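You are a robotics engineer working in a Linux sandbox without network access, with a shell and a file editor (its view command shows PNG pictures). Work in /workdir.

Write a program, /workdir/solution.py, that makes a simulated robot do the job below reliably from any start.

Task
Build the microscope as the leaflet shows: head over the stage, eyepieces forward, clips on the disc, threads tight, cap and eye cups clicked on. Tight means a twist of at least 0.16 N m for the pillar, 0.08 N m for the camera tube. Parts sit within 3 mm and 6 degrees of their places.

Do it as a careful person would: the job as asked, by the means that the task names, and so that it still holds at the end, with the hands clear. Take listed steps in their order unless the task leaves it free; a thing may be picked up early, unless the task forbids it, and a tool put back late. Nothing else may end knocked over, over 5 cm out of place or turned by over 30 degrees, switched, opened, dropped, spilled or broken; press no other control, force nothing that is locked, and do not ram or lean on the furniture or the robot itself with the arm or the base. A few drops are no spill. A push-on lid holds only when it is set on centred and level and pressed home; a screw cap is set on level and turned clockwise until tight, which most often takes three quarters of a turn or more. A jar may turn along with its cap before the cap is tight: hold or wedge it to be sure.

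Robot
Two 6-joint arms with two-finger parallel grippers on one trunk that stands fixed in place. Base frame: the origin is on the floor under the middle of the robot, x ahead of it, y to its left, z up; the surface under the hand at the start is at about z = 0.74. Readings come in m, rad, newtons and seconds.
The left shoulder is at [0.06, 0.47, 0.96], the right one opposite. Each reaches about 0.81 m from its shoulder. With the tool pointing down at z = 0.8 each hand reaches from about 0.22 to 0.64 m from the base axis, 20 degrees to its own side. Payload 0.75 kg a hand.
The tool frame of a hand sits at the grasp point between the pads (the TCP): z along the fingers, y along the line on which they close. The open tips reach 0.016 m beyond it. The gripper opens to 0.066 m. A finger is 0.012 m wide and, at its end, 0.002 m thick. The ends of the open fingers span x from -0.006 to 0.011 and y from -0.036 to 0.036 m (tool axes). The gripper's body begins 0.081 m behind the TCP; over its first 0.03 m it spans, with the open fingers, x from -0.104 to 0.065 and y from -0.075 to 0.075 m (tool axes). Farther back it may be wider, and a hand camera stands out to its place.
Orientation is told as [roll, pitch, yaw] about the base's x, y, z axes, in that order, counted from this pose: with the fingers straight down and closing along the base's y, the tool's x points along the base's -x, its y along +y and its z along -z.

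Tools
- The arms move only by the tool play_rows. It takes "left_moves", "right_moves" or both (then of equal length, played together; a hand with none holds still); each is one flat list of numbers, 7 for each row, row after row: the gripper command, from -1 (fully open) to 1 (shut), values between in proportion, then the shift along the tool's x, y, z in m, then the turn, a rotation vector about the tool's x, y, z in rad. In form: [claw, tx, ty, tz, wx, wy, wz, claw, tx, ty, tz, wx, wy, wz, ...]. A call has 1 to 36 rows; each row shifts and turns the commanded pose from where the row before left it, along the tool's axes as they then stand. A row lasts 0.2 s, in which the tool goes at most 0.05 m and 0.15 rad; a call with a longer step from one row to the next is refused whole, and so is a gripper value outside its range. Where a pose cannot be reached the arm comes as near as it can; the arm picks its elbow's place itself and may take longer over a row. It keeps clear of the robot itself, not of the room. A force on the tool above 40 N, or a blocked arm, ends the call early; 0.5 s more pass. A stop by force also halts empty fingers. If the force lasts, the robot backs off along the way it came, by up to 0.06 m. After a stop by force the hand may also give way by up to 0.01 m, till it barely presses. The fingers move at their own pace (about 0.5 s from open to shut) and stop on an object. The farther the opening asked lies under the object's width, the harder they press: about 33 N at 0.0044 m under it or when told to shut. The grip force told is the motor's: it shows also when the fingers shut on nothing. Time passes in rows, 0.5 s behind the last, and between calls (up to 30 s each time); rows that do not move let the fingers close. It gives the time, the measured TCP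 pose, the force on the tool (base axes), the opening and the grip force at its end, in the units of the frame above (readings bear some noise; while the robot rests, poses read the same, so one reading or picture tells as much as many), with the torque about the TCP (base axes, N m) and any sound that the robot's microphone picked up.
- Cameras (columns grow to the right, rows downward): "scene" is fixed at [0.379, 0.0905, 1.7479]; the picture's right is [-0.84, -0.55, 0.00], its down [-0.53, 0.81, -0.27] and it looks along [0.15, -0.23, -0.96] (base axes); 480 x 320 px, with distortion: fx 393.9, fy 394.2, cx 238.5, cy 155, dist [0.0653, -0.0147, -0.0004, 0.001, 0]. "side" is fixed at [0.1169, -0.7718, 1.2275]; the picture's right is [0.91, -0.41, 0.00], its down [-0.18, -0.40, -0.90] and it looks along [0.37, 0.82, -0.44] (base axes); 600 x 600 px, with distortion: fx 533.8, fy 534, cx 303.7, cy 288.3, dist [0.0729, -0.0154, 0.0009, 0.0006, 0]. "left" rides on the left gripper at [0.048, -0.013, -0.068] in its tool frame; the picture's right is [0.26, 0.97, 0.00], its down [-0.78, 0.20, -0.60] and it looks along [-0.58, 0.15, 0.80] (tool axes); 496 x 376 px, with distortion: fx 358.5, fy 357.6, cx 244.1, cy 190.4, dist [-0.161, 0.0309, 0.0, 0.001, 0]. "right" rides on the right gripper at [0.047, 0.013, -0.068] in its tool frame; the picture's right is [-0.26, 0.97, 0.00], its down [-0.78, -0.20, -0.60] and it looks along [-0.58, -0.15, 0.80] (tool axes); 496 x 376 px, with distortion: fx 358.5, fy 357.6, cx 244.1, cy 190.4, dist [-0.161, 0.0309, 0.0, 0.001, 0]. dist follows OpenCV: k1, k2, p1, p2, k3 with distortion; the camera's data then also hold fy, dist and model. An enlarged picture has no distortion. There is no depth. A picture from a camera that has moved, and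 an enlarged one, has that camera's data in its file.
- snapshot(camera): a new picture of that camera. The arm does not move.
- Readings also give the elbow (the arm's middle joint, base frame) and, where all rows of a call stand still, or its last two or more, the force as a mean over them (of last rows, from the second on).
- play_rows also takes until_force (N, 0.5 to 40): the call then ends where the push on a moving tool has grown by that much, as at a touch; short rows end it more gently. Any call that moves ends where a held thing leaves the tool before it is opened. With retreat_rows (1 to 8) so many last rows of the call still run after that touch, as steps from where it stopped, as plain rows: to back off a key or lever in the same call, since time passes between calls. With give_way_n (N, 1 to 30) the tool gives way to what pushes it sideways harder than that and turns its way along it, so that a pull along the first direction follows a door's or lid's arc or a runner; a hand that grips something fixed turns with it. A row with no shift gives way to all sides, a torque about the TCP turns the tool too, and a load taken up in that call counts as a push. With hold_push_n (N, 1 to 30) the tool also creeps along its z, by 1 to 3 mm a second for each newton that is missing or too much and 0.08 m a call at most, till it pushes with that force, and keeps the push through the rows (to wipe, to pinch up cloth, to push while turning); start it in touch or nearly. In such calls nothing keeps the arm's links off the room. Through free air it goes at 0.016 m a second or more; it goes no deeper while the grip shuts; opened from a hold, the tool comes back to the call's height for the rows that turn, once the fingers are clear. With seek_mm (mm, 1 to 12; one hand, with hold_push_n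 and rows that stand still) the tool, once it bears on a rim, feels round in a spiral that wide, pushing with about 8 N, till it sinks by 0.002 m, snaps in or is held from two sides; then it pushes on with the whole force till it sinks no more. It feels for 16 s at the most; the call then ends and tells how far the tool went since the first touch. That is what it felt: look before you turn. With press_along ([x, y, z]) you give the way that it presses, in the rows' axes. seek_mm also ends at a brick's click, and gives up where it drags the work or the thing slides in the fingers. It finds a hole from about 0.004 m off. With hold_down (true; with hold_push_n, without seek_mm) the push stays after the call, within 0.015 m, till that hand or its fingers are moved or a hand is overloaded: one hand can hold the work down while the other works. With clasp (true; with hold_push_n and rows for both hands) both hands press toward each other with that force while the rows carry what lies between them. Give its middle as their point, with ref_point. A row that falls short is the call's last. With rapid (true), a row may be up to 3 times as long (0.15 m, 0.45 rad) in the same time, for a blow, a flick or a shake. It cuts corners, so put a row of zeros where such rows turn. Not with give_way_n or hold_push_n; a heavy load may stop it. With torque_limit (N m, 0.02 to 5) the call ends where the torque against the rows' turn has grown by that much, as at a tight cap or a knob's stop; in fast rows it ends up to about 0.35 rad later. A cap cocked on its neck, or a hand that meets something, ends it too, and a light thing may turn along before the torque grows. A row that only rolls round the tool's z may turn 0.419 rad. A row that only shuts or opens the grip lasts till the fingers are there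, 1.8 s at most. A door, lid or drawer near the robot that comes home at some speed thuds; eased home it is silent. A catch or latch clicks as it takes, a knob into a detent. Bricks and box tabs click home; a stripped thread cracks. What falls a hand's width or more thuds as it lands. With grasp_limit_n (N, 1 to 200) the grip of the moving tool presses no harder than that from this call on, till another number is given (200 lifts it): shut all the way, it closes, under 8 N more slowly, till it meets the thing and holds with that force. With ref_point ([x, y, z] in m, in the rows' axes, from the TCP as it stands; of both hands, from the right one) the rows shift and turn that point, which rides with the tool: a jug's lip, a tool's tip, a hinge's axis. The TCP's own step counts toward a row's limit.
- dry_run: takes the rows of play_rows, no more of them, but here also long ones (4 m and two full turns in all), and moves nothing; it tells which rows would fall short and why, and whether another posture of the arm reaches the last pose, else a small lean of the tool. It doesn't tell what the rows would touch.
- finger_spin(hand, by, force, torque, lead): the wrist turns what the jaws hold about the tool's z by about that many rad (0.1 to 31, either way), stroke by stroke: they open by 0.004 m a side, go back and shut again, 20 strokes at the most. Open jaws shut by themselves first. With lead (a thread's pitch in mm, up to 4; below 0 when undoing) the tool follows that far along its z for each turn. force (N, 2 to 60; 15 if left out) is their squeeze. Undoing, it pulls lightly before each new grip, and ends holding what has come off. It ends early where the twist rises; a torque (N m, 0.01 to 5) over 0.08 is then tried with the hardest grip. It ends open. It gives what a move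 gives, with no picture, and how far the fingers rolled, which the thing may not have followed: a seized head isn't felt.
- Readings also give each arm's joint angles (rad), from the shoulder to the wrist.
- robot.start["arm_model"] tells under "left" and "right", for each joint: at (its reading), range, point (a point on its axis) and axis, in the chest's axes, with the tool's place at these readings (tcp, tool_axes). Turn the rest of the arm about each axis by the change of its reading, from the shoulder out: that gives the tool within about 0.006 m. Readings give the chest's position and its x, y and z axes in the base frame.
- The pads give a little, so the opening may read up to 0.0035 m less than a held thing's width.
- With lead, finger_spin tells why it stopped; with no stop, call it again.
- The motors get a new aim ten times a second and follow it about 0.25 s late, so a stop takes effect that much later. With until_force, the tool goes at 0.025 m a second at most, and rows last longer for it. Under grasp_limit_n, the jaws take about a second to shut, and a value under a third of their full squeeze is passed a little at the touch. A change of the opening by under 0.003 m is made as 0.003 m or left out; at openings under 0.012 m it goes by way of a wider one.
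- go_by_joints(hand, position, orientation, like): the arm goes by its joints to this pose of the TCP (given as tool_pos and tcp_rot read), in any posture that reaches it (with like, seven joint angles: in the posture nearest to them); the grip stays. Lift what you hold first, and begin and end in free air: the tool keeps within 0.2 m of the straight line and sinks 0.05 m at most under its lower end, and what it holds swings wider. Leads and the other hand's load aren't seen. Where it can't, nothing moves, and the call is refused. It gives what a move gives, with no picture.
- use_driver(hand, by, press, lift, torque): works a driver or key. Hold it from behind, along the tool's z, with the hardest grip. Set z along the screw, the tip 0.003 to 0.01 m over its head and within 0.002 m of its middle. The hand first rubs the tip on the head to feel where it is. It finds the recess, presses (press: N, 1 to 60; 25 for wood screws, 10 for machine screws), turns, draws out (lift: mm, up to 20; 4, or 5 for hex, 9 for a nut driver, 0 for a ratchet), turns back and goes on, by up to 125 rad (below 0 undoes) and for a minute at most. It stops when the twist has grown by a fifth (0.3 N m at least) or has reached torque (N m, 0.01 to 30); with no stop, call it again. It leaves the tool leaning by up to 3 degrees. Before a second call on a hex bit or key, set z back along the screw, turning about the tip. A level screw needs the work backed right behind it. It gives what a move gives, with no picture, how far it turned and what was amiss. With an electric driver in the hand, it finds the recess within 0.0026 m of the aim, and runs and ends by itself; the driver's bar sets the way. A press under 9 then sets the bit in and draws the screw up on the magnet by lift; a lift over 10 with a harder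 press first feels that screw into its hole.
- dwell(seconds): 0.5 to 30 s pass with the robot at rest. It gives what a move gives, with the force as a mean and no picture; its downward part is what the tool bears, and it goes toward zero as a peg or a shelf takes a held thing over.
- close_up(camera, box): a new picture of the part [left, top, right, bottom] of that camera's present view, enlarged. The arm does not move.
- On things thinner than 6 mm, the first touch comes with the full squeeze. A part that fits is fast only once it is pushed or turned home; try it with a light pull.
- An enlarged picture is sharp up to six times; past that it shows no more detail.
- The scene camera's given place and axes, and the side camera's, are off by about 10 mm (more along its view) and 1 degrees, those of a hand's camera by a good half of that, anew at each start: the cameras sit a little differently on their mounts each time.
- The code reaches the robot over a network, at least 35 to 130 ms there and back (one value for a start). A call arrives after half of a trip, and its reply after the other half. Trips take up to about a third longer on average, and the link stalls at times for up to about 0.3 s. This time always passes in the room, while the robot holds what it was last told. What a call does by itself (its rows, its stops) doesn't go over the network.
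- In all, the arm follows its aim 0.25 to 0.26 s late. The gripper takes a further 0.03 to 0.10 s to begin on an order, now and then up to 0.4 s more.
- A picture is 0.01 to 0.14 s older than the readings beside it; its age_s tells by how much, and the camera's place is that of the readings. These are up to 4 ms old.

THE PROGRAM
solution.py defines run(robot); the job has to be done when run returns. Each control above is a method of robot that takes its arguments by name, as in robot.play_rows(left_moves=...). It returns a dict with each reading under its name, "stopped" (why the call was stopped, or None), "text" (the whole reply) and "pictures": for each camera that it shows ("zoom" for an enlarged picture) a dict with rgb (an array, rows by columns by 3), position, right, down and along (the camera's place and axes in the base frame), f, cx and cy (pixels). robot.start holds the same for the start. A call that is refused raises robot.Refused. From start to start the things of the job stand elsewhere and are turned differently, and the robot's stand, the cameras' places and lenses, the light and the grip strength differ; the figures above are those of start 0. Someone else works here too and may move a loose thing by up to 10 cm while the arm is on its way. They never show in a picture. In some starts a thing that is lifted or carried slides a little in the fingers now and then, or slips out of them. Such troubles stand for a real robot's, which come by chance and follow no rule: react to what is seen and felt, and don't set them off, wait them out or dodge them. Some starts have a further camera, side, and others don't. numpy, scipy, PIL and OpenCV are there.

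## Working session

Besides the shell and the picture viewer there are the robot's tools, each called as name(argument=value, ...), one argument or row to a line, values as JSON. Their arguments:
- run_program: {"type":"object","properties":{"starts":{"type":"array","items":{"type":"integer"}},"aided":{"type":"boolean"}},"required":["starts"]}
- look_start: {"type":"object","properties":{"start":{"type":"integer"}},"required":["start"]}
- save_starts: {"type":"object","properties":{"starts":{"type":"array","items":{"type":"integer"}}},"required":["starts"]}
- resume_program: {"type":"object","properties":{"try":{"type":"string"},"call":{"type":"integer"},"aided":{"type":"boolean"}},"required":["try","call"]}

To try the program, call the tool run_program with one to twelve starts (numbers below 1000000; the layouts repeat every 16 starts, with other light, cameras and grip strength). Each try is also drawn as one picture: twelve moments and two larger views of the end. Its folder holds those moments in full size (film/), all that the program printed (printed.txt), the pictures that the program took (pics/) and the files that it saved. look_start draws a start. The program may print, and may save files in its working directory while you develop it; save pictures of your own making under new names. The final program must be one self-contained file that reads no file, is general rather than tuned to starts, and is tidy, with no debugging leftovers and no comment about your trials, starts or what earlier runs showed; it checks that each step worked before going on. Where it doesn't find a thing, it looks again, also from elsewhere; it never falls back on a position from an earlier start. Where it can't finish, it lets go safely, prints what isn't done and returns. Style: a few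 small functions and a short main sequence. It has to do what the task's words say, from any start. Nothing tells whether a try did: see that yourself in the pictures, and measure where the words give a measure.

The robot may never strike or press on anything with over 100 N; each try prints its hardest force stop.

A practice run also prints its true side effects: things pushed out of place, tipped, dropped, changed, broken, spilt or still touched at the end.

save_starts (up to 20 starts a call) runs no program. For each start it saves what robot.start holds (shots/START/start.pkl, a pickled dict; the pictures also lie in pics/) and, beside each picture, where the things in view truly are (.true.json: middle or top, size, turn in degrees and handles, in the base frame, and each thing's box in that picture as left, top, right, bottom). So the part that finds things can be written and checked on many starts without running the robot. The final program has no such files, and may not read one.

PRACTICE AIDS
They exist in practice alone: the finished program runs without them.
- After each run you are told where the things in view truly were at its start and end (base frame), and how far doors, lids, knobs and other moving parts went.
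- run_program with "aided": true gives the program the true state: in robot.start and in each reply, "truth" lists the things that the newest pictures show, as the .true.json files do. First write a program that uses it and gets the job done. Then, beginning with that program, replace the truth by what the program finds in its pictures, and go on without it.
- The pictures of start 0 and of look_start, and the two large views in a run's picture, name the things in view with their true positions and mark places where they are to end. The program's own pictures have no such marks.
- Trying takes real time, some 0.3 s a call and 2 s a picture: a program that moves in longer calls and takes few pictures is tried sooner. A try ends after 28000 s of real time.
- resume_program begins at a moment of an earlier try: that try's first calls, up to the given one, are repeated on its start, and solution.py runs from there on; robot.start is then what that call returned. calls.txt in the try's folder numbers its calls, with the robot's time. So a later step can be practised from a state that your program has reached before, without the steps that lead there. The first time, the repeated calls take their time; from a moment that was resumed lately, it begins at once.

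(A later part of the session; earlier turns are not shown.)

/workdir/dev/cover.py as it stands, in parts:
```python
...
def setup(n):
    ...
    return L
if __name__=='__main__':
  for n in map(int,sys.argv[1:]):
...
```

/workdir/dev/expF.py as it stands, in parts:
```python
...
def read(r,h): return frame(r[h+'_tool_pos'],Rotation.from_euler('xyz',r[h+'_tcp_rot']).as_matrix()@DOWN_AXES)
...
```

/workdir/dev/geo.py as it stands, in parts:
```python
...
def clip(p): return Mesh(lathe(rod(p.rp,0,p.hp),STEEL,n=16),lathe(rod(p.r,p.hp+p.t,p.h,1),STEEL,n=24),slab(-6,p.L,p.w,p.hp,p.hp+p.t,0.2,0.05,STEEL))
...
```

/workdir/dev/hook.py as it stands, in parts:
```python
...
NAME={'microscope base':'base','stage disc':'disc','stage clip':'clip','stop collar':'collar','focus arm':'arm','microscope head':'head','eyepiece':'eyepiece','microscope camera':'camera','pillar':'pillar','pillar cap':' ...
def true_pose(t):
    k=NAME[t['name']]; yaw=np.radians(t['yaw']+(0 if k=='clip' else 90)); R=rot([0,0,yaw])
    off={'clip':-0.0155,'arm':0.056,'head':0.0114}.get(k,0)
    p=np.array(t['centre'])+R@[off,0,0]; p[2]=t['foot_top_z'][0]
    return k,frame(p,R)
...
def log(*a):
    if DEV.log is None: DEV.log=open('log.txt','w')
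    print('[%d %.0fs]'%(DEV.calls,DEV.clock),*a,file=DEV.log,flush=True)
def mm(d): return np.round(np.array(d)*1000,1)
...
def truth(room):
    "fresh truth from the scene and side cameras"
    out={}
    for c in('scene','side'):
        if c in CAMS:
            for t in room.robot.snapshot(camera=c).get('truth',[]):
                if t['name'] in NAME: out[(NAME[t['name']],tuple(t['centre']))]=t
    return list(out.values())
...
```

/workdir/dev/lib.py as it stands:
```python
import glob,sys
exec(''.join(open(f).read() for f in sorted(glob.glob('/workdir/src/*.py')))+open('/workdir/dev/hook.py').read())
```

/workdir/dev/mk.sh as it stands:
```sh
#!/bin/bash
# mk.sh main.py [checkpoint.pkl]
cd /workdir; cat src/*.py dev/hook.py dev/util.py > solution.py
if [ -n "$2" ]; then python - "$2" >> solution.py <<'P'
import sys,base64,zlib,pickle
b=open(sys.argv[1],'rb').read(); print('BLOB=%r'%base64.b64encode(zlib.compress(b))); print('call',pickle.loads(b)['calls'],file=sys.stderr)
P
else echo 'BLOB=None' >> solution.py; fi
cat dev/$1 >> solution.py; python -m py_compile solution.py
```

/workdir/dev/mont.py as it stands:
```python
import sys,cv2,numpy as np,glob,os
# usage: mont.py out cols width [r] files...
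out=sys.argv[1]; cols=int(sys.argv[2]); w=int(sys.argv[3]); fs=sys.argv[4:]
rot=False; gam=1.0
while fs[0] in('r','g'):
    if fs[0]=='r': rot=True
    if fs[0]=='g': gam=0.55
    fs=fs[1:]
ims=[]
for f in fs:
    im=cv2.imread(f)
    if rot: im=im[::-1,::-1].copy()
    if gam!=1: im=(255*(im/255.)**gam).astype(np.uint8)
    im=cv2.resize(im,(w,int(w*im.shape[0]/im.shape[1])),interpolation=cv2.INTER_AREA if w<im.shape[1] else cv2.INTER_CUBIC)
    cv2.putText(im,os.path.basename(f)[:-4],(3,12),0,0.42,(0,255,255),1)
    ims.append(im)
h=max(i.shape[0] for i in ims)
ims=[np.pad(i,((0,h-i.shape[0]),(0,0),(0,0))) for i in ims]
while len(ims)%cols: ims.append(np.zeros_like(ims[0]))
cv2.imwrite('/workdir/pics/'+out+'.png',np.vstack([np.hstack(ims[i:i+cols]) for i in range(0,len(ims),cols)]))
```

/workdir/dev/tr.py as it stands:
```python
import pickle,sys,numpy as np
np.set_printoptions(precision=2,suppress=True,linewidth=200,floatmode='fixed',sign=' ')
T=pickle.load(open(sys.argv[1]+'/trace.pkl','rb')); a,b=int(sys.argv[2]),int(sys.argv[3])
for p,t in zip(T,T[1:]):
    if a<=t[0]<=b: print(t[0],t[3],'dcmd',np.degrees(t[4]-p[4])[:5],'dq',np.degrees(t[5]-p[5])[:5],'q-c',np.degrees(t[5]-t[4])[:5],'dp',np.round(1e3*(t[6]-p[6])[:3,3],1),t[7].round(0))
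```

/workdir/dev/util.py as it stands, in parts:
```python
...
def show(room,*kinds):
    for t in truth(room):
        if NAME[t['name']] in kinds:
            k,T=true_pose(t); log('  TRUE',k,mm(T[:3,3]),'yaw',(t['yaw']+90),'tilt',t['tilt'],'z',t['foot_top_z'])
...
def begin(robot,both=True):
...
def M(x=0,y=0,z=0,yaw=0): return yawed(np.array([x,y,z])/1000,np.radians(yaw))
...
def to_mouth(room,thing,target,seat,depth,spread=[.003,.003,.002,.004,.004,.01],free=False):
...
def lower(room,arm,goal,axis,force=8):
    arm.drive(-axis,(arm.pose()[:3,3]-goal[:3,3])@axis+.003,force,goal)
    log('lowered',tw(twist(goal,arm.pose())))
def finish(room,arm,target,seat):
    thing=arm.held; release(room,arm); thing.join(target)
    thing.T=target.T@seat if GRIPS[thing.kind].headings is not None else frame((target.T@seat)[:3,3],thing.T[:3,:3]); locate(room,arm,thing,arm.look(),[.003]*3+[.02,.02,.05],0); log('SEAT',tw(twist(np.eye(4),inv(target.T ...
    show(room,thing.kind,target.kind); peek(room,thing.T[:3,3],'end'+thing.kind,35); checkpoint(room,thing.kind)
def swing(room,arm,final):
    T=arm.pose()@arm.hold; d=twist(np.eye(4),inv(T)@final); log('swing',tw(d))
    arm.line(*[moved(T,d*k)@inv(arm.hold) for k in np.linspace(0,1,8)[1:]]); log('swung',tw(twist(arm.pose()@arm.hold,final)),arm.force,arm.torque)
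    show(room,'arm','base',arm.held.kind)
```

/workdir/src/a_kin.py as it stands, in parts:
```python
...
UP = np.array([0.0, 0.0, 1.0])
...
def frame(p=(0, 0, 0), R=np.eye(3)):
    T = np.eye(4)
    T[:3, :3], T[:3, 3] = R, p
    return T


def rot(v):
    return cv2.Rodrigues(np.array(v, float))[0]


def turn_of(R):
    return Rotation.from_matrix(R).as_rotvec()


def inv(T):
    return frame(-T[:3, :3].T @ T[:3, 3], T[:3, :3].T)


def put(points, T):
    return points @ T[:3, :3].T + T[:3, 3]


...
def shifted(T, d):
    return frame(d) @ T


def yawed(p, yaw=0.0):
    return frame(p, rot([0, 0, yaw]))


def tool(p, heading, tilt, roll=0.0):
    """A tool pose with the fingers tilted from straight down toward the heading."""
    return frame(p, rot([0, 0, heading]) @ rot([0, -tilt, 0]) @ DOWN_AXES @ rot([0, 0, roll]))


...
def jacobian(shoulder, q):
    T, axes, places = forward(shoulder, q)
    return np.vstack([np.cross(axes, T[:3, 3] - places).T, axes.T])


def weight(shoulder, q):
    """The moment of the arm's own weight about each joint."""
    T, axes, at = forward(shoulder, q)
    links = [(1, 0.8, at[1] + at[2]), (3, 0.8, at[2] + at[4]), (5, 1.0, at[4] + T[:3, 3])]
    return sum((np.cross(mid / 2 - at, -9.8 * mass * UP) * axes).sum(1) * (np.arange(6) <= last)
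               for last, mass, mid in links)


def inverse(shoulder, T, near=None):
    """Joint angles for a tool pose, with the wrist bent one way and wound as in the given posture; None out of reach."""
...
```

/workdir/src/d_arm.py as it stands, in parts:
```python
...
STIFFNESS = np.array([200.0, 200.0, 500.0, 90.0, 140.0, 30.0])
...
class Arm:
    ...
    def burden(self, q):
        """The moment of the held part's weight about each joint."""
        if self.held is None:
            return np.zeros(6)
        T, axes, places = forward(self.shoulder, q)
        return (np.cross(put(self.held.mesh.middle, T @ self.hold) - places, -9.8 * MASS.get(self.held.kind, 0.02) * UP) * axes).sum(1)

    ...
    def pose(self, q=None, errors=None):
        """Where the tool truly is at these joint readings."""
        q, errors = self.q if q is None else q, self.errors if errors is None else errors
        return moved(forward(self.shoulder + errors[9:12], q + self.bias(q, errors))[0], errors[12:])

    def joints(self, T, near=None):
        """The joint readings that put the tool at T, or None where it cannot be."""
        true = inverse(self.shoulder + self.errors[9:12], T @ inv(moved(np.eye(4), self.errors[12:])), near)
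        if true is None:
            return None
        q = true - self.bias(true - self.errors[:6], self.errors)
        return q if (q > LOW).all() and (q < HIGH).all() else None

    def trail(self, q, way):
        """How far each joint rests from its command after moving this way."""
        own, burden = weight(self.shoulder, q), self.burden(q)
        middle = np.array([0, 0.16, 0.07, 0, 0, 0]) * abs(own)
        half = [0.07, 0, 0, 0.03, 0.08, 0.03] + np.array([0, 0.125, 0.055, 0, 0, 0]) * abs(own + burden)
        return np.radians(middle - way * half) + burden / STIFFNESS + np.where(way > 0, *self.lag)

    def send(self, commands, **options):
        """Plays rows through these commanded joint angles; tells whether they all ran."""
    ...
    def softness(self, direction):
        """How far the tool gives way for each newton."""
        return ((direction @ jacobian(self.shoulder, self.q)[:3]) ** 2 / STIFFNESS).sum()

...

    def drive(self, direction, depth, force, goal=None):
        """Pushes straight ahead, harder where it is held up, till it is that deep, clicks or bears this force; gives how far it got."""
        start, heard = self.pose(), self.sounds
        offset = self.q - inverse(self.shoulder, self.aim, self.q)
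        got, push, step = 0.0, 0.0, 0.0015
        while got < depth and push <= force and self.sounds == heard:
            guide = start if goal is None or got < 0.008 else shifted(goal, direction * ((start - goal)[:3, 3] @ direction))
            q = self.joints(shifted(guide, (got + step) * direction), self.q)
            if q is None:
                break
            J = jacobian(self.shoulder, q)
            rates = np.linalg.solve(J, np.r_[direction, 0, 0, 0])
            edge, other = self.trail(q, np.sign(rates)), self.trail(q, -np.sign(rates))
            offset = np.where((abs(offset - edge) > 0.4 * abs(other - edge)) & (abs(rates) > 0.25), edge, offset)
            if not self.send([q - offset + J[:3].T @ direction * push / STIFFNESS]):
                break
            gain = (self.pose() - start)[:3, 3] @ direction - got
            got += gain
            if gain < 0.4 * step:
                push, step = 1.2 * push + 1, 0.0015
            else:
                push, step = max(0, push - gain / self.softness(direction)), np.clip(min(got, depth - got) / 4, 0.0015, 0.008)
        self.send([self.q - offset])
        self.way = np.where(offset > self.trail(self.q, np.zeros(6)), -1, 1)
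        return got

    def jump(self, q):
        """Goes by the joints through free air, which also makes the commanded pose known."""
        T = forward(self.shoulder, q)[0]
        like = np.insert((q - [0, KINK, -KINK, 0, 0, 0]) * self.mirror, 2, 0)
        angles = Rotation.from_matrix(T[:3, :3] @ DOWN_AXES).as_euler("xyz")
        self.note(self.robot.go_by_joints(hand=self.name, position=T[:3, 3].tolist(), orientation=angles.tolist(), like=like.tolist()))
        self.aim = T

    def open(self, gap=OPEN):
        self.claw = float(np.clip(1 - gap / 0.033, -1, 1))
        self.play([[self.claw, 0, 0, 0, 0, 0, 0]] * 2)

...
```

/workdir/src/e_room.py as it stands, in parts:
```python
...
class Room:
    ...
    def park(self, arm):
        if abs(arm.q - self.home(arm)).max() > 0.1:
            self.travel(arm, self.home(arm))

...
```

View /workdir/start0/pics/000_side.png

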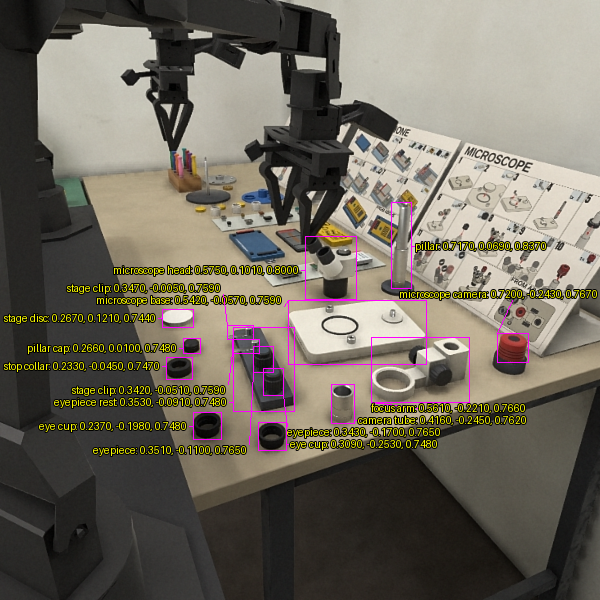

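View /workdir/start0/pics/000_scene.png

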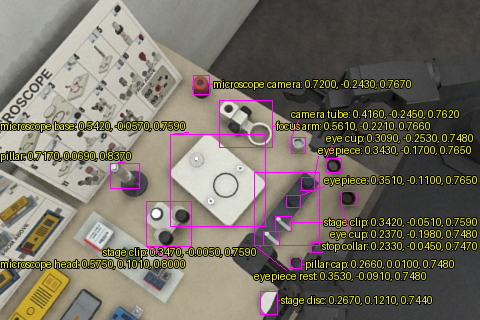

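```bash
cd /workdir; python - <<'E'
import re
p='src/d_arm.py'; s=open(p).read()
a=s.index('    def drive('); b=s.index('    def jump(')
s=s[:a]+'''    def drive(self, direction, depth, force, goal=None, shakes=0):
        """Pushes straight ahead, harder where it is held up, till it is that deep, clicks or bears this force; gives how far it got."""
        start, heard = self.pose(), self.sounds
        offset, across = self.q - inverse(self.shoulder, self.aim, self.q), np.cross(direction, [0, 1, 0])
        got, push, step, stalls = 0.0, 0.0, 0.0015, 0
        while got < depth and stalls < 2 + shakes * (got < depth - 0.006) and self.sounds == heard:
            guide = start if goal is None or got < 0.008 else shifted(goal, direction * ((start - goal)[:3, 3] @ direction))
            q = self.joints(shifted(guide, (got + step) * direction), self.q)
            if q is None:
                break
            J = jacobian(self.shoulder, q)
            rates = np.linalg.solve(J, np.r_[direction, 0, 0, 0])
            edge, other = self.trail(q, np.sign(rates)), self.trail(q, -np.sign(rates))
            offset = np.where((abs(offset - edge) > 0.4 * abs(other - edge)) & (abs(rates) > 0.25), edge, offset)
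            shake = 4 * (stalls > 1) * rot(2.4 * stalls * direction) @ across
            if not self.send([q - offset + J[:3].T @ (direction * push + shake) / STIFFNESS]):
                break
            gain = (self.pose() - start)[:3, 3] @ direction - got
            got += max(gain, 0)
            if gain < 0.4 * step:
                push, step, stalls = min(force, 1.3 * push + 1.5), 0.0015, stalls + (push >= force)
            else:
                push, stalls = max(0, push - gain / self.softness(direction)), 0
                step = np.clip(min(got, depth - got) / 4, 0.0015, 0.008)
        self.send([self.q - offset])
        self.way = np.where(offset > self.trail(self.q, np.zeros(6)), -1, 1)
        return got

'''+s[b:]
open(p,'w').write(s)
E
cat > dev/m7.py <<'E'
def refind(room,thing):
    for t in truth(room):
        if NAME[t['name']]==thing.kind: thing.T=true_pose(t)[1]
def tm(room,thing,*a,**k):
    for _ in range(3):
        try: return to_mouth(room,thing,*a,**k)
        except Trouble as e:
            log('TROUBLE',e)
            if any(x.held for x in room.arms): raise
            for x in room.arms: room.park(x)
            refind(room,thing)
def main(robot):
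    room=begin(robot); o=room.one
    arm,goal,axis=tm(room,o('head'),o('arm'),M(-100,0,-28),.046,[.003,.003,.002,.02,.02,.03],free=True)
    lower(room,arm,goal,axis,12); show(room,'head','arm'); swing(room,arm,o('arm').T@M(-100,0,-28)); finish(room,arm,o('arm'),M(-100,0,-28))
    arm,goal,axis=tm(room,o('tube'),o('head'),M(15.8,0,90.5),.009,[.003,.003,.002,.02,.02,.03])
    lower(room,arm,goal,axis,5); show(room,'tube','head','arm'); finish(room,arm,o('head'),M(15.8,0,94))
E
sed -i 's/+.003,force,goal)/+.003,force,goal,6)/' dev/util.py
bash dev/mk.sh m7.py runs/030_start4/cp_cap.pkl
```

```text
call 378
```

resume_program(
  try="030_start4",
  call=378,
  aided=true,
)

```text
start 4: the program crashed; ended at 535 s after 22 calls; force stops 0; side effects: scope head is still touched; picture: runs/031_start4/film.png
truly, at the start (base frame, m): microscope base middle [0.507, -0.052, 0.759], turned -94.0 degrees; stage disc middle [0.266, 0.066, 0.744], turned -88.0 degrees; stage clip middle [0.339, 0.054, 0.759], turned 174.0 degrees; stage clip middle [0.335, 0.008, 0.759], turned 174.0 degrees; stop collar middle [0.266, -0.06, 0.747], turned -91.0 degrees; focus arm middle [0.532, -0.208, 0.766], turned -76.0 degrees; microscope head middle [0.523, 0.112, 0.8], turned -93.0 degrees; eyepiece middle [0.345, -0.051, 0.765], turned -96.0 degrees; eyepiece middle [0.339, -0.111, 0.765], turned -96.0 degrees; microscope camera middle [0.656, -0.223, 0.767], turned -93.0 degrees; pillar middle [0.661, 0.095, 0.837], turned -53.0 degrees; pillar cap middle [0.359, -0.184, 0.748], turned -83.0 degrees; eye cup middle [0.239, -0.165, 0.748], turned -67.0 degrees; eye cup middle [0.253, -0.246, 0.748], turned -98.0 degrees; camera tube middle [0.367, -0.259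, 0.762], turned -97.0 degrees; eyepiece rest middle [0.347, -0.031, 0.748], turned -96.0 degrees
truly, at the end (base frame, m): microscope base middle [0.508, -0.052, 0.759], turned -94.0 degrees; stage disc middle [0.266, 0.066, 0.744], turned -88.0 degrees; stage clip middle [0.339, 0.054, 0.759], turned 174.0 degrees; stage clip middle [0.334, 0.008, 0.759], turned 174.0 degrees; focus arm middle [0.524, -0.053, 0.891], turned -94.0 degrees; microscope head middle [0.514, 0.113, 0.807], turned -92.0 degrees; eyepiece middle [0.345, -0.051, 0.765], turned -96.0 degrees; eyepiece middle [0.339, -0.111, 0.765], turned -96.0 degrees; microscope camera middle [0.656, -0.223, 0.767], turned -93.0 degrees; pillar middle [0.58, -0.057, 0.856], turned -27.0 degrees; pillar cap middle [0.39, -0.12, 0.752], turned 18.0 degrees; eye cup middle [0.239, -0.165, 0.748], turned -67.0 degrees; eye cup middle [0.253, -0.246, 0.748], turned -98.0 degrees; camera tube middle [0.367, -0.259, 0.762], turned -97.0 degrees; logic board middle [0.53, 0.22, 0.753], turned -90.0 degrees; pillar rest middle [0.66, 0.096, 0.75], turned -53.0 degrees
Traceback (most recent call last):
  File "solution.py", line 1109, in run
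    try: main(robot)
         ~~~~^^^^^^^
  File "solution.py", line 1222, in main
    arm,goal,axis=tm(room,o('head'),o('arm'),M(-100,0,-28),.046,[.003,.003,.002,.02,.02,.03],free=True)
                  ~~^^^^^^^^^^^^^^^^^^^^^^^^^^^^^^^^^^^^^^^^^^^^^^^^^^^^^^^^^^^^^^^^^^^^^^^^^^^^^^^^^^^
  File "solution.py", line 1214, in tm
    try: return to_mouth(room,thing,*a,**k)
                ~~~~~~~~^^^^^^^^^^^^^^^^^^^
  File "solution.py", line 1187, in to_mouth
    room.travel(arm,arm.joints(shifted(G,.03*UP)),.02); check_hold(room,arm,arm.look(),[.001]*3+[.01]*3); G=T@inv(arm.hold)
    ~~~~~~~~~~~^^^^^^^^^^^^^^^^^^^^^^^^^^^^^^^^^^^^^^^
  File "solution.py", line 694, in travel
    return arm.sweep(*stops)
           ~~~~~~~~~^^^^^^^^
  File "solution.py", line 483, in sweep
    raise Trouble(f"the {self.name} arm was stopped on its way")
<run_path>.Trouble: the left arm was stopped on its way
```

```bash
cd /workdir; cat runs/031_start4/log.txt; ls runs/031_start4; python dev/tr.py runs/031_start4 393 420
```

```text
[379 0s] plan head SPOT L20^ h0 [-41  60  50  16  55 133] [-74  58  54  23  68  84] cost 0.8 cpu 2.6
[380 506s] TEXT right hand out of reach, approached as far as the arm can: row 22 (row 22: the arm would meet the robot's body; short by 0.012 m and 0.052 rad)
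[381 507s] TEXT right hand out of reach, approached as far as the arm can: row 1 (row 1: the arm would meet the robot's body; short by 0.013 m and 0.07 rad)
[385 520s]  locate head v0 q0.69 [-2.2 -0.8  1.1 -0.  -0.   0.6] at [533.8 110.5 741.1]
[386 522s]  run_up off [-2.9 -0.2 -2.5] F [-5.   3.   0.8]
[387 522s]  locate head v1 q0.66 [ 0.3  0.3  0.9  0.  -0.   0. ] at [534.  110.7 742.1]
[396 529s]  feed 8 miss [ 0.3 -0.2  0.2] [-0.1 -0.5  0.3] F [-4.6  3.6  0.3]
[399 533s]  hold head v2 q0.65 [ 0.3 -0.   0.1 -0.  -0.   0.1] gap 57.7
[399 533s] lifted F [ 2.8 -1.8 -9.7] [-0.05 -0.06 -0.02]
[400 535s] STOPPED play_rows stopped in row 4 (left hand): the arm was blocked; the commanded pose is now the measured one
[400 535s] TROUBLE the left arm was stopped on its way
calls.txt
film
film.png
log.txt
pics
printed.txt
solution.py
trace.pkl
v000.jpg
v001.jpg
v002.jpg
views.pkl
393 1 dcmd [ 0.14  0.35 -0.36 -0.05 -0.03] dq [ 0.08  0.39 -0.49  0.03 -0.01] q-c [-0.15  0.36  1.04 -0.28 -0.02] dp [ 1.80 -0.40 -1.20] [-4.00  3.00  1.00]
394 1 dcmd [ 0.11  0.22 -0.06 -0.01 -0.18] dq [ 0.11  0.15 -0.06 -0.01 -0.13] q-c [-0.15  0.29  1.03 -0.29  0.04] dp [ 1.00  0.60 -1.10] [-4.00  3.00  0.00]
395 1 dcmd [ 0.06  0.25 -0.11  0.01 -0.15] dq [ 0.03  0.19 -0.01 -0.04 -0.12] q-c [-0.18  0.23  1.13 -0.34  0.07] dp [ 0.10  0.10 -1.80] [-4.00  4.00  1.00]
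396 1 dcmd [ 0.09  0.35 -0.34 -0.03 -0.04] dq [ 0.11  0.39 -0.32  0.01 -0.07] q-c [-0.17  0.27  1.15 -0.29  0.04] dp [ 1.40  0.30 -2.20] [-5.00  4.00  0.00]
397 6 dcmd [ 0.00  0.00  0.00 -0.00 -0.00] dq [ 0.06  0.28 -0.59 -0.11  0.28] q-c [-0.11  0.55  0.56 -0.41  0.32] dp [ 1.30 -0.50  0.30] [-4.00  2.00  2.00]
398 8 dcmd [-0.03 -5.68 -2.36 -0.92  4.24] dq [ 0.02 -0.10 -1.71 -0.84  3.74] q-c [-0.06  6.13  1.21 -0.33 -0.19] dp [-3.80  2.20  7.80] [  3.00  -2.00 -10.00]
400 15 dcmd [-0.70  6.04  1.65 -0.55  0.18] dq [-0.62 -0.08  0.39 -0.21  0.33] q-c [ 0.02  0.01 -0.05  0.01 -0.04] dp [-6.30 -3.60 -1.80] [-1.00  2.00 -6.00]
```

View /workdir/runs/031_start4/film.png

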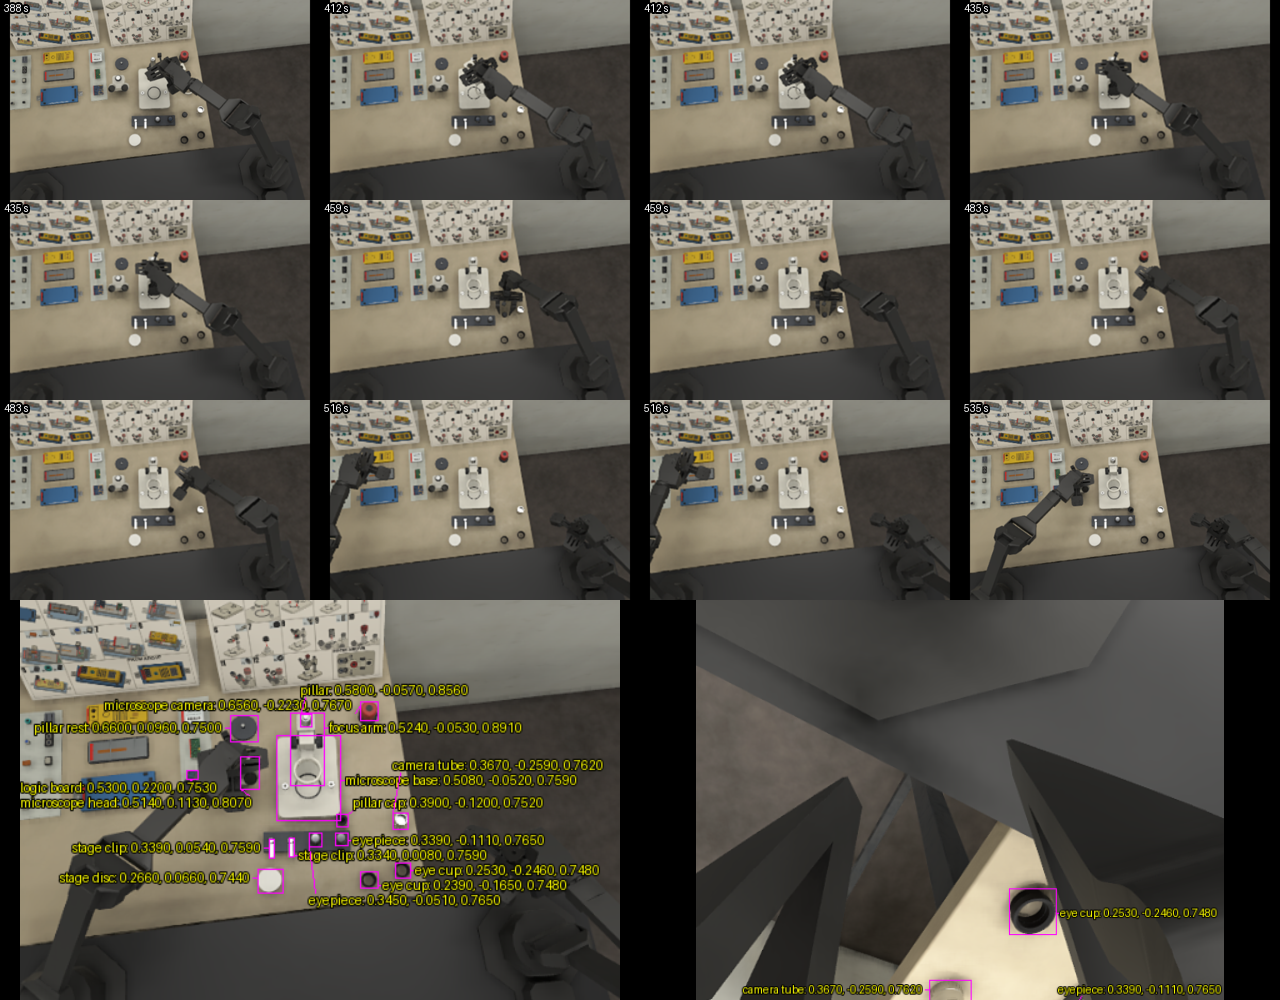

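```bash
cd /workdir; python - <<'E'
import pickle,glob,numpy as np
exec(open('dev/lib.py').read())
np.set_printoptions(precision=1,suppress=True,linewidth=200)
for f in sorted(glob.glob('runs/*/trace.pkl')):
    T=pickle.load(open(f,'rb'))
    for p,t in zip(T,T[1:]):
        if t[-1] in('head','arm','pillar') and t[3]>3:
            sh=np.array([.06,.47 if t[2]=='left' else -.47,.96]); w=weight(sh,t[5]); r=np.linalg.norm(t[6][:2,3]-sh[:2])
            print(f[5:8],t[0],t[2][0],t[-1],t[3],'q',np.degrees(t[5])[:3],'dq',np.degrees(t[5]-p[5])[1:3],'q-c',np.degrees(t[5]-t[4])[1:3],'own',w[1:3],'r %.2f'%r,'F',t[7])
E
python - <<'E'
import pickle
s=pickle.load(open('/workdir/shots/4/start.pkl','rb')); print(s.keys()); print(s['arm_model']['left'].keys()); print(s['text'][:1500])
E
```

```text
023 282 r arm 8 q [33.2 50.3 74.8] dq [-2.8 -0.3] q-c [3.8 0.8] own [8.9 3.9] r 0.59 F [-0.5  0.6 -5.2]
023 286 r arm 14 q [44.3 50.2 31.7] dq [ -0.  -43.2] q-c [0.6 1.6] own [9.6 4.6] r 0.63 F [-5.6 -4.3 -5.4]
024 283 r arm 8 q [33.1 50.3 74.8] dq [-2.7 -0.4] q-c [3.8 0.8] own [8.9 3.9] r 0.59 F [-0.1  0.2 -6.1]
024 287 r arm 15 q [49.7 47.2 42.8] dq [ -3.2 -32. ] q-c [0.3 2.2] own [9.4 4.6] r 0.62 F [-5.7 -5.5 -4.6]
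024 289 r arm 5 q [43.6 57.2 22.7] dq [ 10.1 -20.1] q-c [-0.1  3.3] own [10.1  4.6] r 0.65 F [-6.8 -6.3 -5.1]
024 290 r arm 5 q [43.2 59.  21.9] dq [ 1.8 -0.8] q-c [3.5 1.5] own [10.2  4.6] r 0.66 F [ 8.4  7.4 -2.3]
025 284 r arm 7 q [33.1 50.2 74.7] dq [-2.9 -0.5] q-c [3.9 0.8] own [9.  3.9] r 0.59 F [-0.2 -0.8 -6.3]
025 286 r arm 15 q [49.3 49.1 38.4] dq [ -1.  -36.3] q-c [0.4 2. ] own [9.6 4.6] r 0.62 F [-4.7 -5.9 -5.3]
025 288 r arm 11 q [43.5 62.1 14.8] dq [ 13.  -23.6] q-c [0.7 1.7] own [10.3  4.5] r 0.66 F [-6.  -5.3 -4.6]
026 284 r arm 8 q [35.9 49.3 91.7] dq [-3.9  0.4] q-c [ 3.8 -0.3] own [8.3 3.3] r 0.59 F [ 2.9  2.7 -5.9]
026 288 r arm 79 q [31.5 34.6 75. ] dq [-14.7 -16.7] q-c [0.4 1.7] own [8.3 4.5] r 0.60 F [-2.4 -1.2 -2.5]
026 290 r arm 5 q [30.7 47.  52.1] dq [ 12.4 -22.8] q-c [0.9 1.2] own [9.5 4.7] r 0.66 F [-5.9 -2.7 -3.8]
026 291 r arm 5 q [30.1 48.1 52.5] dq [1.2 0.3] q-c [3.7 0.9] own [9.6 4.7] r 0.66 F [ 7.1  3.3 -4.1]
027 322 r arm 16 q [38.5 46.8 72. ] dq [ 0.  12.5] q-c [3.6 0.2] own [9.2 4.4] r 0.66 F [-1.6 -3.2 -3.2]
028 345 r arm 11 q [38.3 46.8 72.3] dq [-6.  10.6] q-c [3.5 0.6] own [9.2 4.4] r 0.65 F [-1.7 -3.7 -4.1]
029 284 r arm 8 q [35.9 49.5 91.4] dq [-3.7  0.2] q-c [ 4.  -0.5] own [8.4 3.3] r 0.59 F [ 2.9  2.1 -6.9]
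029 286 r arm 22 q [58.4 51.1 46.3] dq [  1.6 -45.2] q-c [0.8 0.7] own [9.7 4.6] r 0.65 F [-1.3 -0.9 -2.4]
029 289 r arm 6 q [51.5 49.7 49. ] dq [ 1.5 -1. ] q-c [3.6 0.5] own [9.7 4.7] r 0.66 F [ 4.1  5.8 -3.1]
029 334 r arm 7 q [53.9 58.8 49.9] dq [ 4.2 -8.1] q-c [0.8 0.8] own [10.   4.4] r 0.66 F [-8.9 -8.9  0.1]
029 424 l head 8 q [-35.3  53.8  52.9] dq [-1.5 -1.7] q-c [4.  1.2] own [9.6 4.3] r 0.60 F [-0.7  0.1 -8.8]
029 426 l head 68 q [-35.1  50.7  60.7] dq [-3.   7.8] q-c [ 0. -0.] own [9.2 4.1] r 0.58 F [-4.   3.3 -2.6]
030 284 r arm 7 q [33.5 48.9 78.6] dq [-3.1 -0.7] q-c [3.9 0.5] own [8.8 3.8] r 0.59 F [-0.2  0.2 -5.3]
030 286 r arm 16 q [49.6 42.9 50.9] dq [ -6.  -27.8] q-c [0.5 1.4] own [9.2 4.7] r 0.62 F [-3.4 -4.2 -5.4]
030 288 r arm 4 q [43.6 50.9 35.4] dq [  8.  -15.5] q-c [0.1 2.9] own [9.8 4.7] r 0.66 F [-6.9 -6.4 -4.4]
030 289 r arm 5 q [43.  52.5 34.7] dq [ 1.6 -0.7] q-c [3.6 1.2] own [9.9 4.7] r 0.66 F [ 6.8  6.  -2.2]
030 314 r arm 15 q [49.5 65.  27.5] dq [ 14.1 -12.8] q-c [0.7 0.6] own [10.5  4.5] r 0.66 F [-16.1 -15.2   1.9]
031 398 l head 8 q [-41.   59.6  47.2] dq [-0.1 -1.7] q-c [6.1 1.2] own [9.9 4.2] r 0.60 F [ 2.8 -1.8 -9.7]
031 400 l head 15 q [-41.6  59.5  47.6] dq [-0.1  0.4] q-c [ 0.  -0.1] own [9.8 4.2] r 0.60 F [-1.1  2.4 -5.5]
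dict_keys(['stopped', 'text', 'clock', 'left_tool_pos', 'left_tcp_rot', 'left_ft_force', 'left_torque', 'left_finger_gap', 'left_gripper_force', 'left_joint angles', 'left_elbow', 'right_tool_pos', 'right_tcp_rot', 'right_ft_force', 'right_torque', 'right_finger_gap', 'right_gripper_force', 'right_joint angles', 'right_elbow', 'chest position', 'chest axes', 'pictures', 'arm_model'])
dict_keys(['at', 'range', 'point', 'axis', 'slides', 'tcp', 'tool_axes'])
clock: 0.0
left_tool_pos: [0.2861, 0.0496, 1.0832]
left_tcp_rot: [0.014, 0.005, 0.0]
left_ft_force: [-0.3, 0.0, -0.9]
left_torque: [0.04, 0.03, -0.02]
left_finger_gap: 0.066
left_gripper_force: 0.1
left_joint angles: [1.077, 0.487, 0.0, 0.796, 0.0, 1.874, 1.077]
left_elbow: [0.1513, 0.3002, 1.1972]
right_tool_pos: [0.3743, -0.1867, 1.0124]
right_tcp_rot: [-0.01, 0.009, 0.0]
right_ft_force: [-0.2, -0.6, -0.8]
right_torque: [-0.03, 0.02, -0.06]
right_finger_gap: 0.066
right_gripper_force: 0.1
right_joint angles: [0.735, 0.232, 0.0, 1.426, -0.002, 1.497, 0.733]
right_elbow: [0.1541, -0.3851, 1.2379]
chest position: [-0.0001, -0.0001, 0.9601]
chest axes: [[1.0, -0.0002, 0.0], [0.0002, 1.0, 0.0], [0.0, 0.0, 1.0]]
```

```bash
cd /workdir; cat > dev/t.py <<'E'
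exec(open('dev/cover.py').read().split("if __name__")[0])
for n in range(16):
    room=setup(n); L=room.arms[1]; R=room.arms[0]; o=room.one
    h=o('head'); out=[]
    for t in (10,20,35):
        g=tool((.018,0,.08),0,np.radians(t),np.pi)@frame(-.012*UP); L.held=h; L.hold=inv(g); q=L.joints(h.T@g)
        out.append(None if q is None else round(abs((weight(L.shoulder,q)+L.burden(q))[1]),1))
    P=o('pillar'); po=[]
    for t in (50,70,90):
        g=tool((0,0,.12),0,np.radians(t),np.pi)@frame(-.012*UP); L.held=P; L.hold=inv(g); q=L.joints(yawed(P.T[:3,3],np.arctan2(*(P.T[:3,3]-L.shoulder)[1::-1]))@g)
        po.append(None if q is None else round(abs((weight(L.shoulder,q)+L.burden(q))[1]),1))
    ring=put(np.array([-.028,0,0]),o('base').T)
    print(n,'head',mm(h.T[:2,3]).round(),round(np.degrees(turn_of(h.T[:3,:3])[2])),'r %.2f'%np.linalg.norm((h.T[:3,3]-L.shoulder)[:2]),*out,'| base',mm(o('base').T[:2,3]).round(),'ring r %.2f %.2f'%(np.linalg.norm((ring-R.shoulder)[:2]),np.linalg.norm((ring-L.shoulder)[:2])),'| pillar r %.2f'%np.linalg.norm((P.T[:3,3]-L.shoulder)[:2]),*po, L.shoulder)
E
python dev/t.py; python dev/mont.py a 4 480 shots/{0,1,2,3,4,5,6,7,8,9,10,11,12,13,14,15}/pics/*scene.png
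```

```text
0 head [586. 100.] -3 r 0.64 None 14.2 13.7 | base [542. -57.] ring r 0.62 0.69 | pillar r 0.77 None None None [0.06 0.47 0.96]
1 head [530.  95.] -30 r 0.60 13.6 13.1 12.5 | base [524. -73.] ring r 0.59 0.69 | pillar r 0.68 None None None [0.06 0.47 0.96]
2 head [614. 211.] 13 r 0.61 13.9 13.5 13.0 | base [555.  49.] ring r 0.70 0.63 | pillar r 0.75 None None None [0.06 0.47 0.96]
3 head [548. 109.] -1 r 0.61 13.8 13.4 12.9 | base [508. -62.] ring r 0.59 0.67 | pillar r 0.77 None None None [0.06 0.47 0.96]
4 head [534. 111.] -3 r 0.59 13.5 13.1 12.5 | base [507. -52.] ring r 0.59 0.67 | pillar r 0.71 None None None [0.06 0.47 0.96]
5 head [470.  84.] 18 r 0.56 12.8 12.5 12.3 | base [553. -79.] ring r 0.61 0.72 | pillar r 0.73 None None None [0.06 0.47 0.96]
6 head [575. 115.] 0 r 0.63 None 13.8 13.3 | base [537. -32.] ring r 0.63 0.67 | pillar r 0.74 None None None [0.06 0.47 0.96]
7 head [555.  65.] 6 r 0.64 None None 13.8 | base [486. -80.] ring r 0.56 0.68 | pillar r 0.76 None None None [0.06 0.47 0.96]
8 head [553. 113.] 4 r 0.61 13.8 13.4 13.0 | base [551. -48.] ring r 0.62 0.70 | pillar r 0.73 None None None [0.06 0.47 0.96]
9 head [592. 111.] -1 r 0.64 None 14.2 13.6 | base [543. -36.] ring r 0.63 0.68 | pillar r 0.77 None None None [0.06 0.47 0.96]
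10 head [585. 113.] 0 r 0.64 None 14.0 13.5 | base [557. -52.] ring r 0.62 0.71 | pillar r 0.73 None None None [0.06 0.47 0.96]
11 head [575. 115.] 0 r 0.63 None 13.8 13.3 | base [544. -55.] ring r 0.61 0.70 | pillar r 0.74 None None None [0.06 0.47 0.96]
12 head [473.  72.] -7 r 0.57 13.0 12.6 12.1 | base [496. -88.] ring r 0.56 0.69 | pillar r 0.71 None None None [0.06 0.47 0.96]
13 head [512. 110.] -2 r 0.58 13.1 12.7 12.2 | base [514. -59.] ring r 0.59 0.68 | pillar r 0.68 None None None [0.06 0.47 0.96]
14 head [555.  88.] -5 r 0.63 None 13.8 13.3 | base [510. -66.] ring r 0.58 0.68 | pillar r 0.71 None None None [0.06 0.47 0.96]
15 head [594.  94.] -25 r 0.65 None 14.4 13.7 | base [527. -84.] ring r 0.58 0.71 | pillar r 0.77 None None None [0.06 0.47 0.96]
```

View /workdir/pics/a.png

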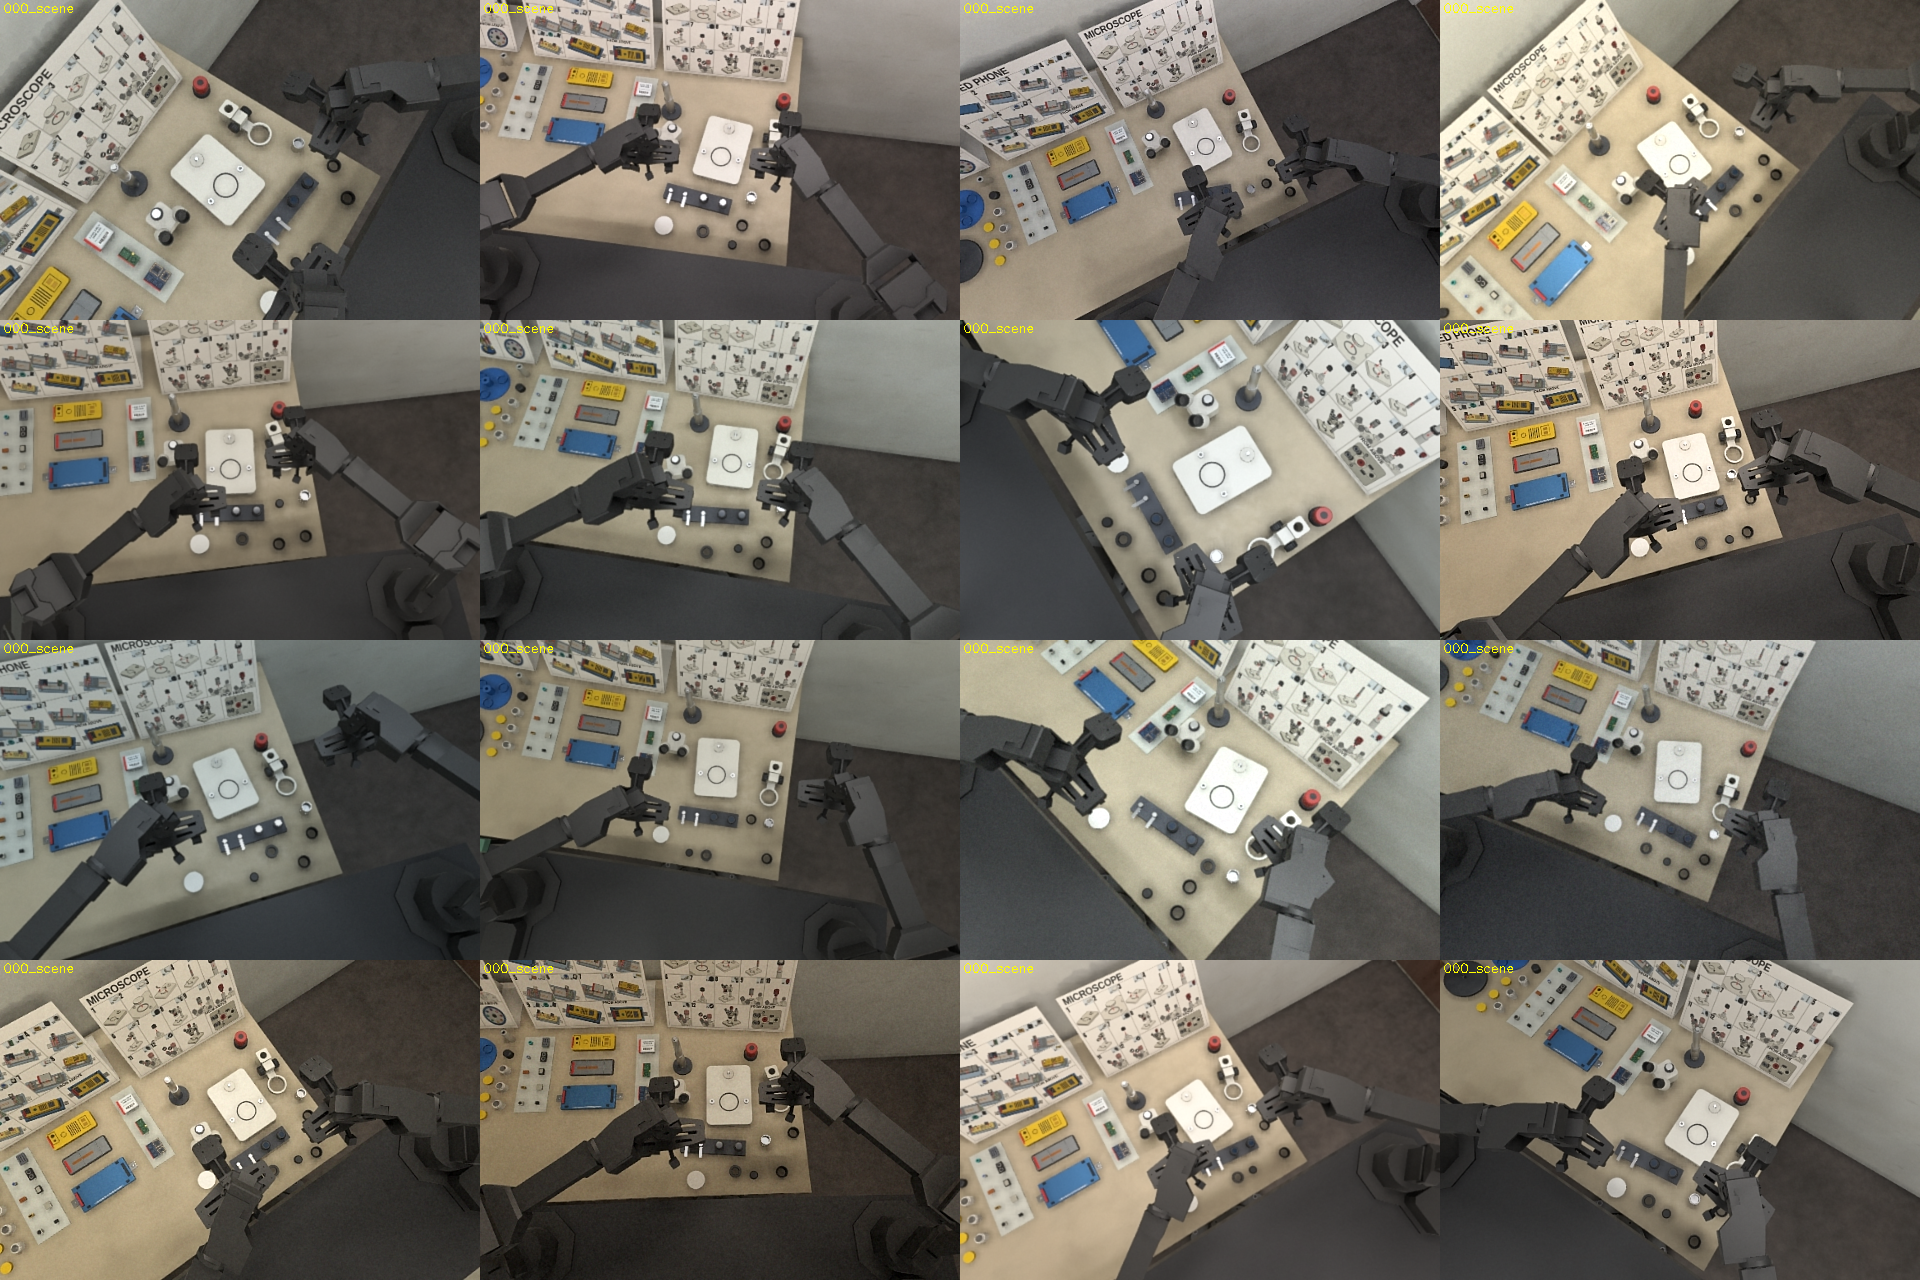

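```bash
cd /workdir; grep -h "TEXT" runs/02*/log.txt runs/03*/log.txt | cut -c1-170 | sed 's/^\[[0-9 s]*\]//' | sort | uniq -c | sort -rn | head -20; python - <<'E'
import pickle,numpy as np
np.set_printoptions(precision=3,suppress=True,linewidth=200)
T=pickle.load(open('runs/031_start4/trace.pkl','rb'))
for t in T[:3]: print(t[0],t[2],np.degrees(t[4]),np.degrees(t[5]),t[6][:3,3])
E
```

```text
     35  TEXT right joints allow a turn about the tool's z of: [5.585, -0.349]
     18  TEXT right joints allow a turn about the tool's z of: [4.712, -1.222]
     12  TEXT right joints allow a turn about the tool's z of: [4.538, -1.396]
     12  TEXT right joints allow a turn about the tool's z of: [3.491, -2.618]
     11  TEXT right joints allow a turn about the tool's z of: [2.443, -3.491]
      9  TEXT right joints allow a turn about the tool's z of: [4.887, -1.222]
      9  TEXT left joints allow a turn about the tool's z of: [5.934, 0.0]
      5  TEXT left joints allow a turn about the tool's z of: [5.934, -0.175]
      3  TEXT right joints allow a turn about the tool's z of: [4.712, -1.396]
      2  TEXT right joints allow a turn about the tool's z of: [5.76, -0.349]
      2  TEXT right joints allow a turn about the tool's z of: [4.887, -1.047]
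      2  TEXT right joints allow a turn about the tool's z of: [4.538, -1.571]
      2  TEXT right joints allow a turn about the tool's z of: [2.443, -3.665]
      2  TEXT heard: snap
      1  TEXT the right tool went since the first touch: [0.0002, -0.0031, -0.0025]
      1  TEXT the right tool went since the first touch: [-0.0002, -0.0017, -0.0464]
      1  TEXT stops so far: 1
      1  TEXT stopped in row 4 (left hand): the arm was blocked; the commanded pose is now the measured one
      1  TEXT right joints allow a turn about the tool's z of: [5.061, -0.873]
      1  TEXT right joints allow a turn about the tool's z of: [4.014, -1.92]
381 right [-52.422  -6.505  96.253   0.686  83.427  -6.55 ] [ 22.535 -16.851 137.283   2.205  72.933 -26.645] [ 0.168 -0.417  0.911]
382 left [52.502 -6.485 96.131 -0.688 83.276  6.576] [52.305 -5.627 96.076 -0.582 83.388  6.569] [0.239 0.692 1.064]
384 left [-42.343  51.669  52.196  15.82   59.493 133.214] [-42.18   52.009  52.992  15.479  60.119 133.251] [0.527 0.114 0.885]
```

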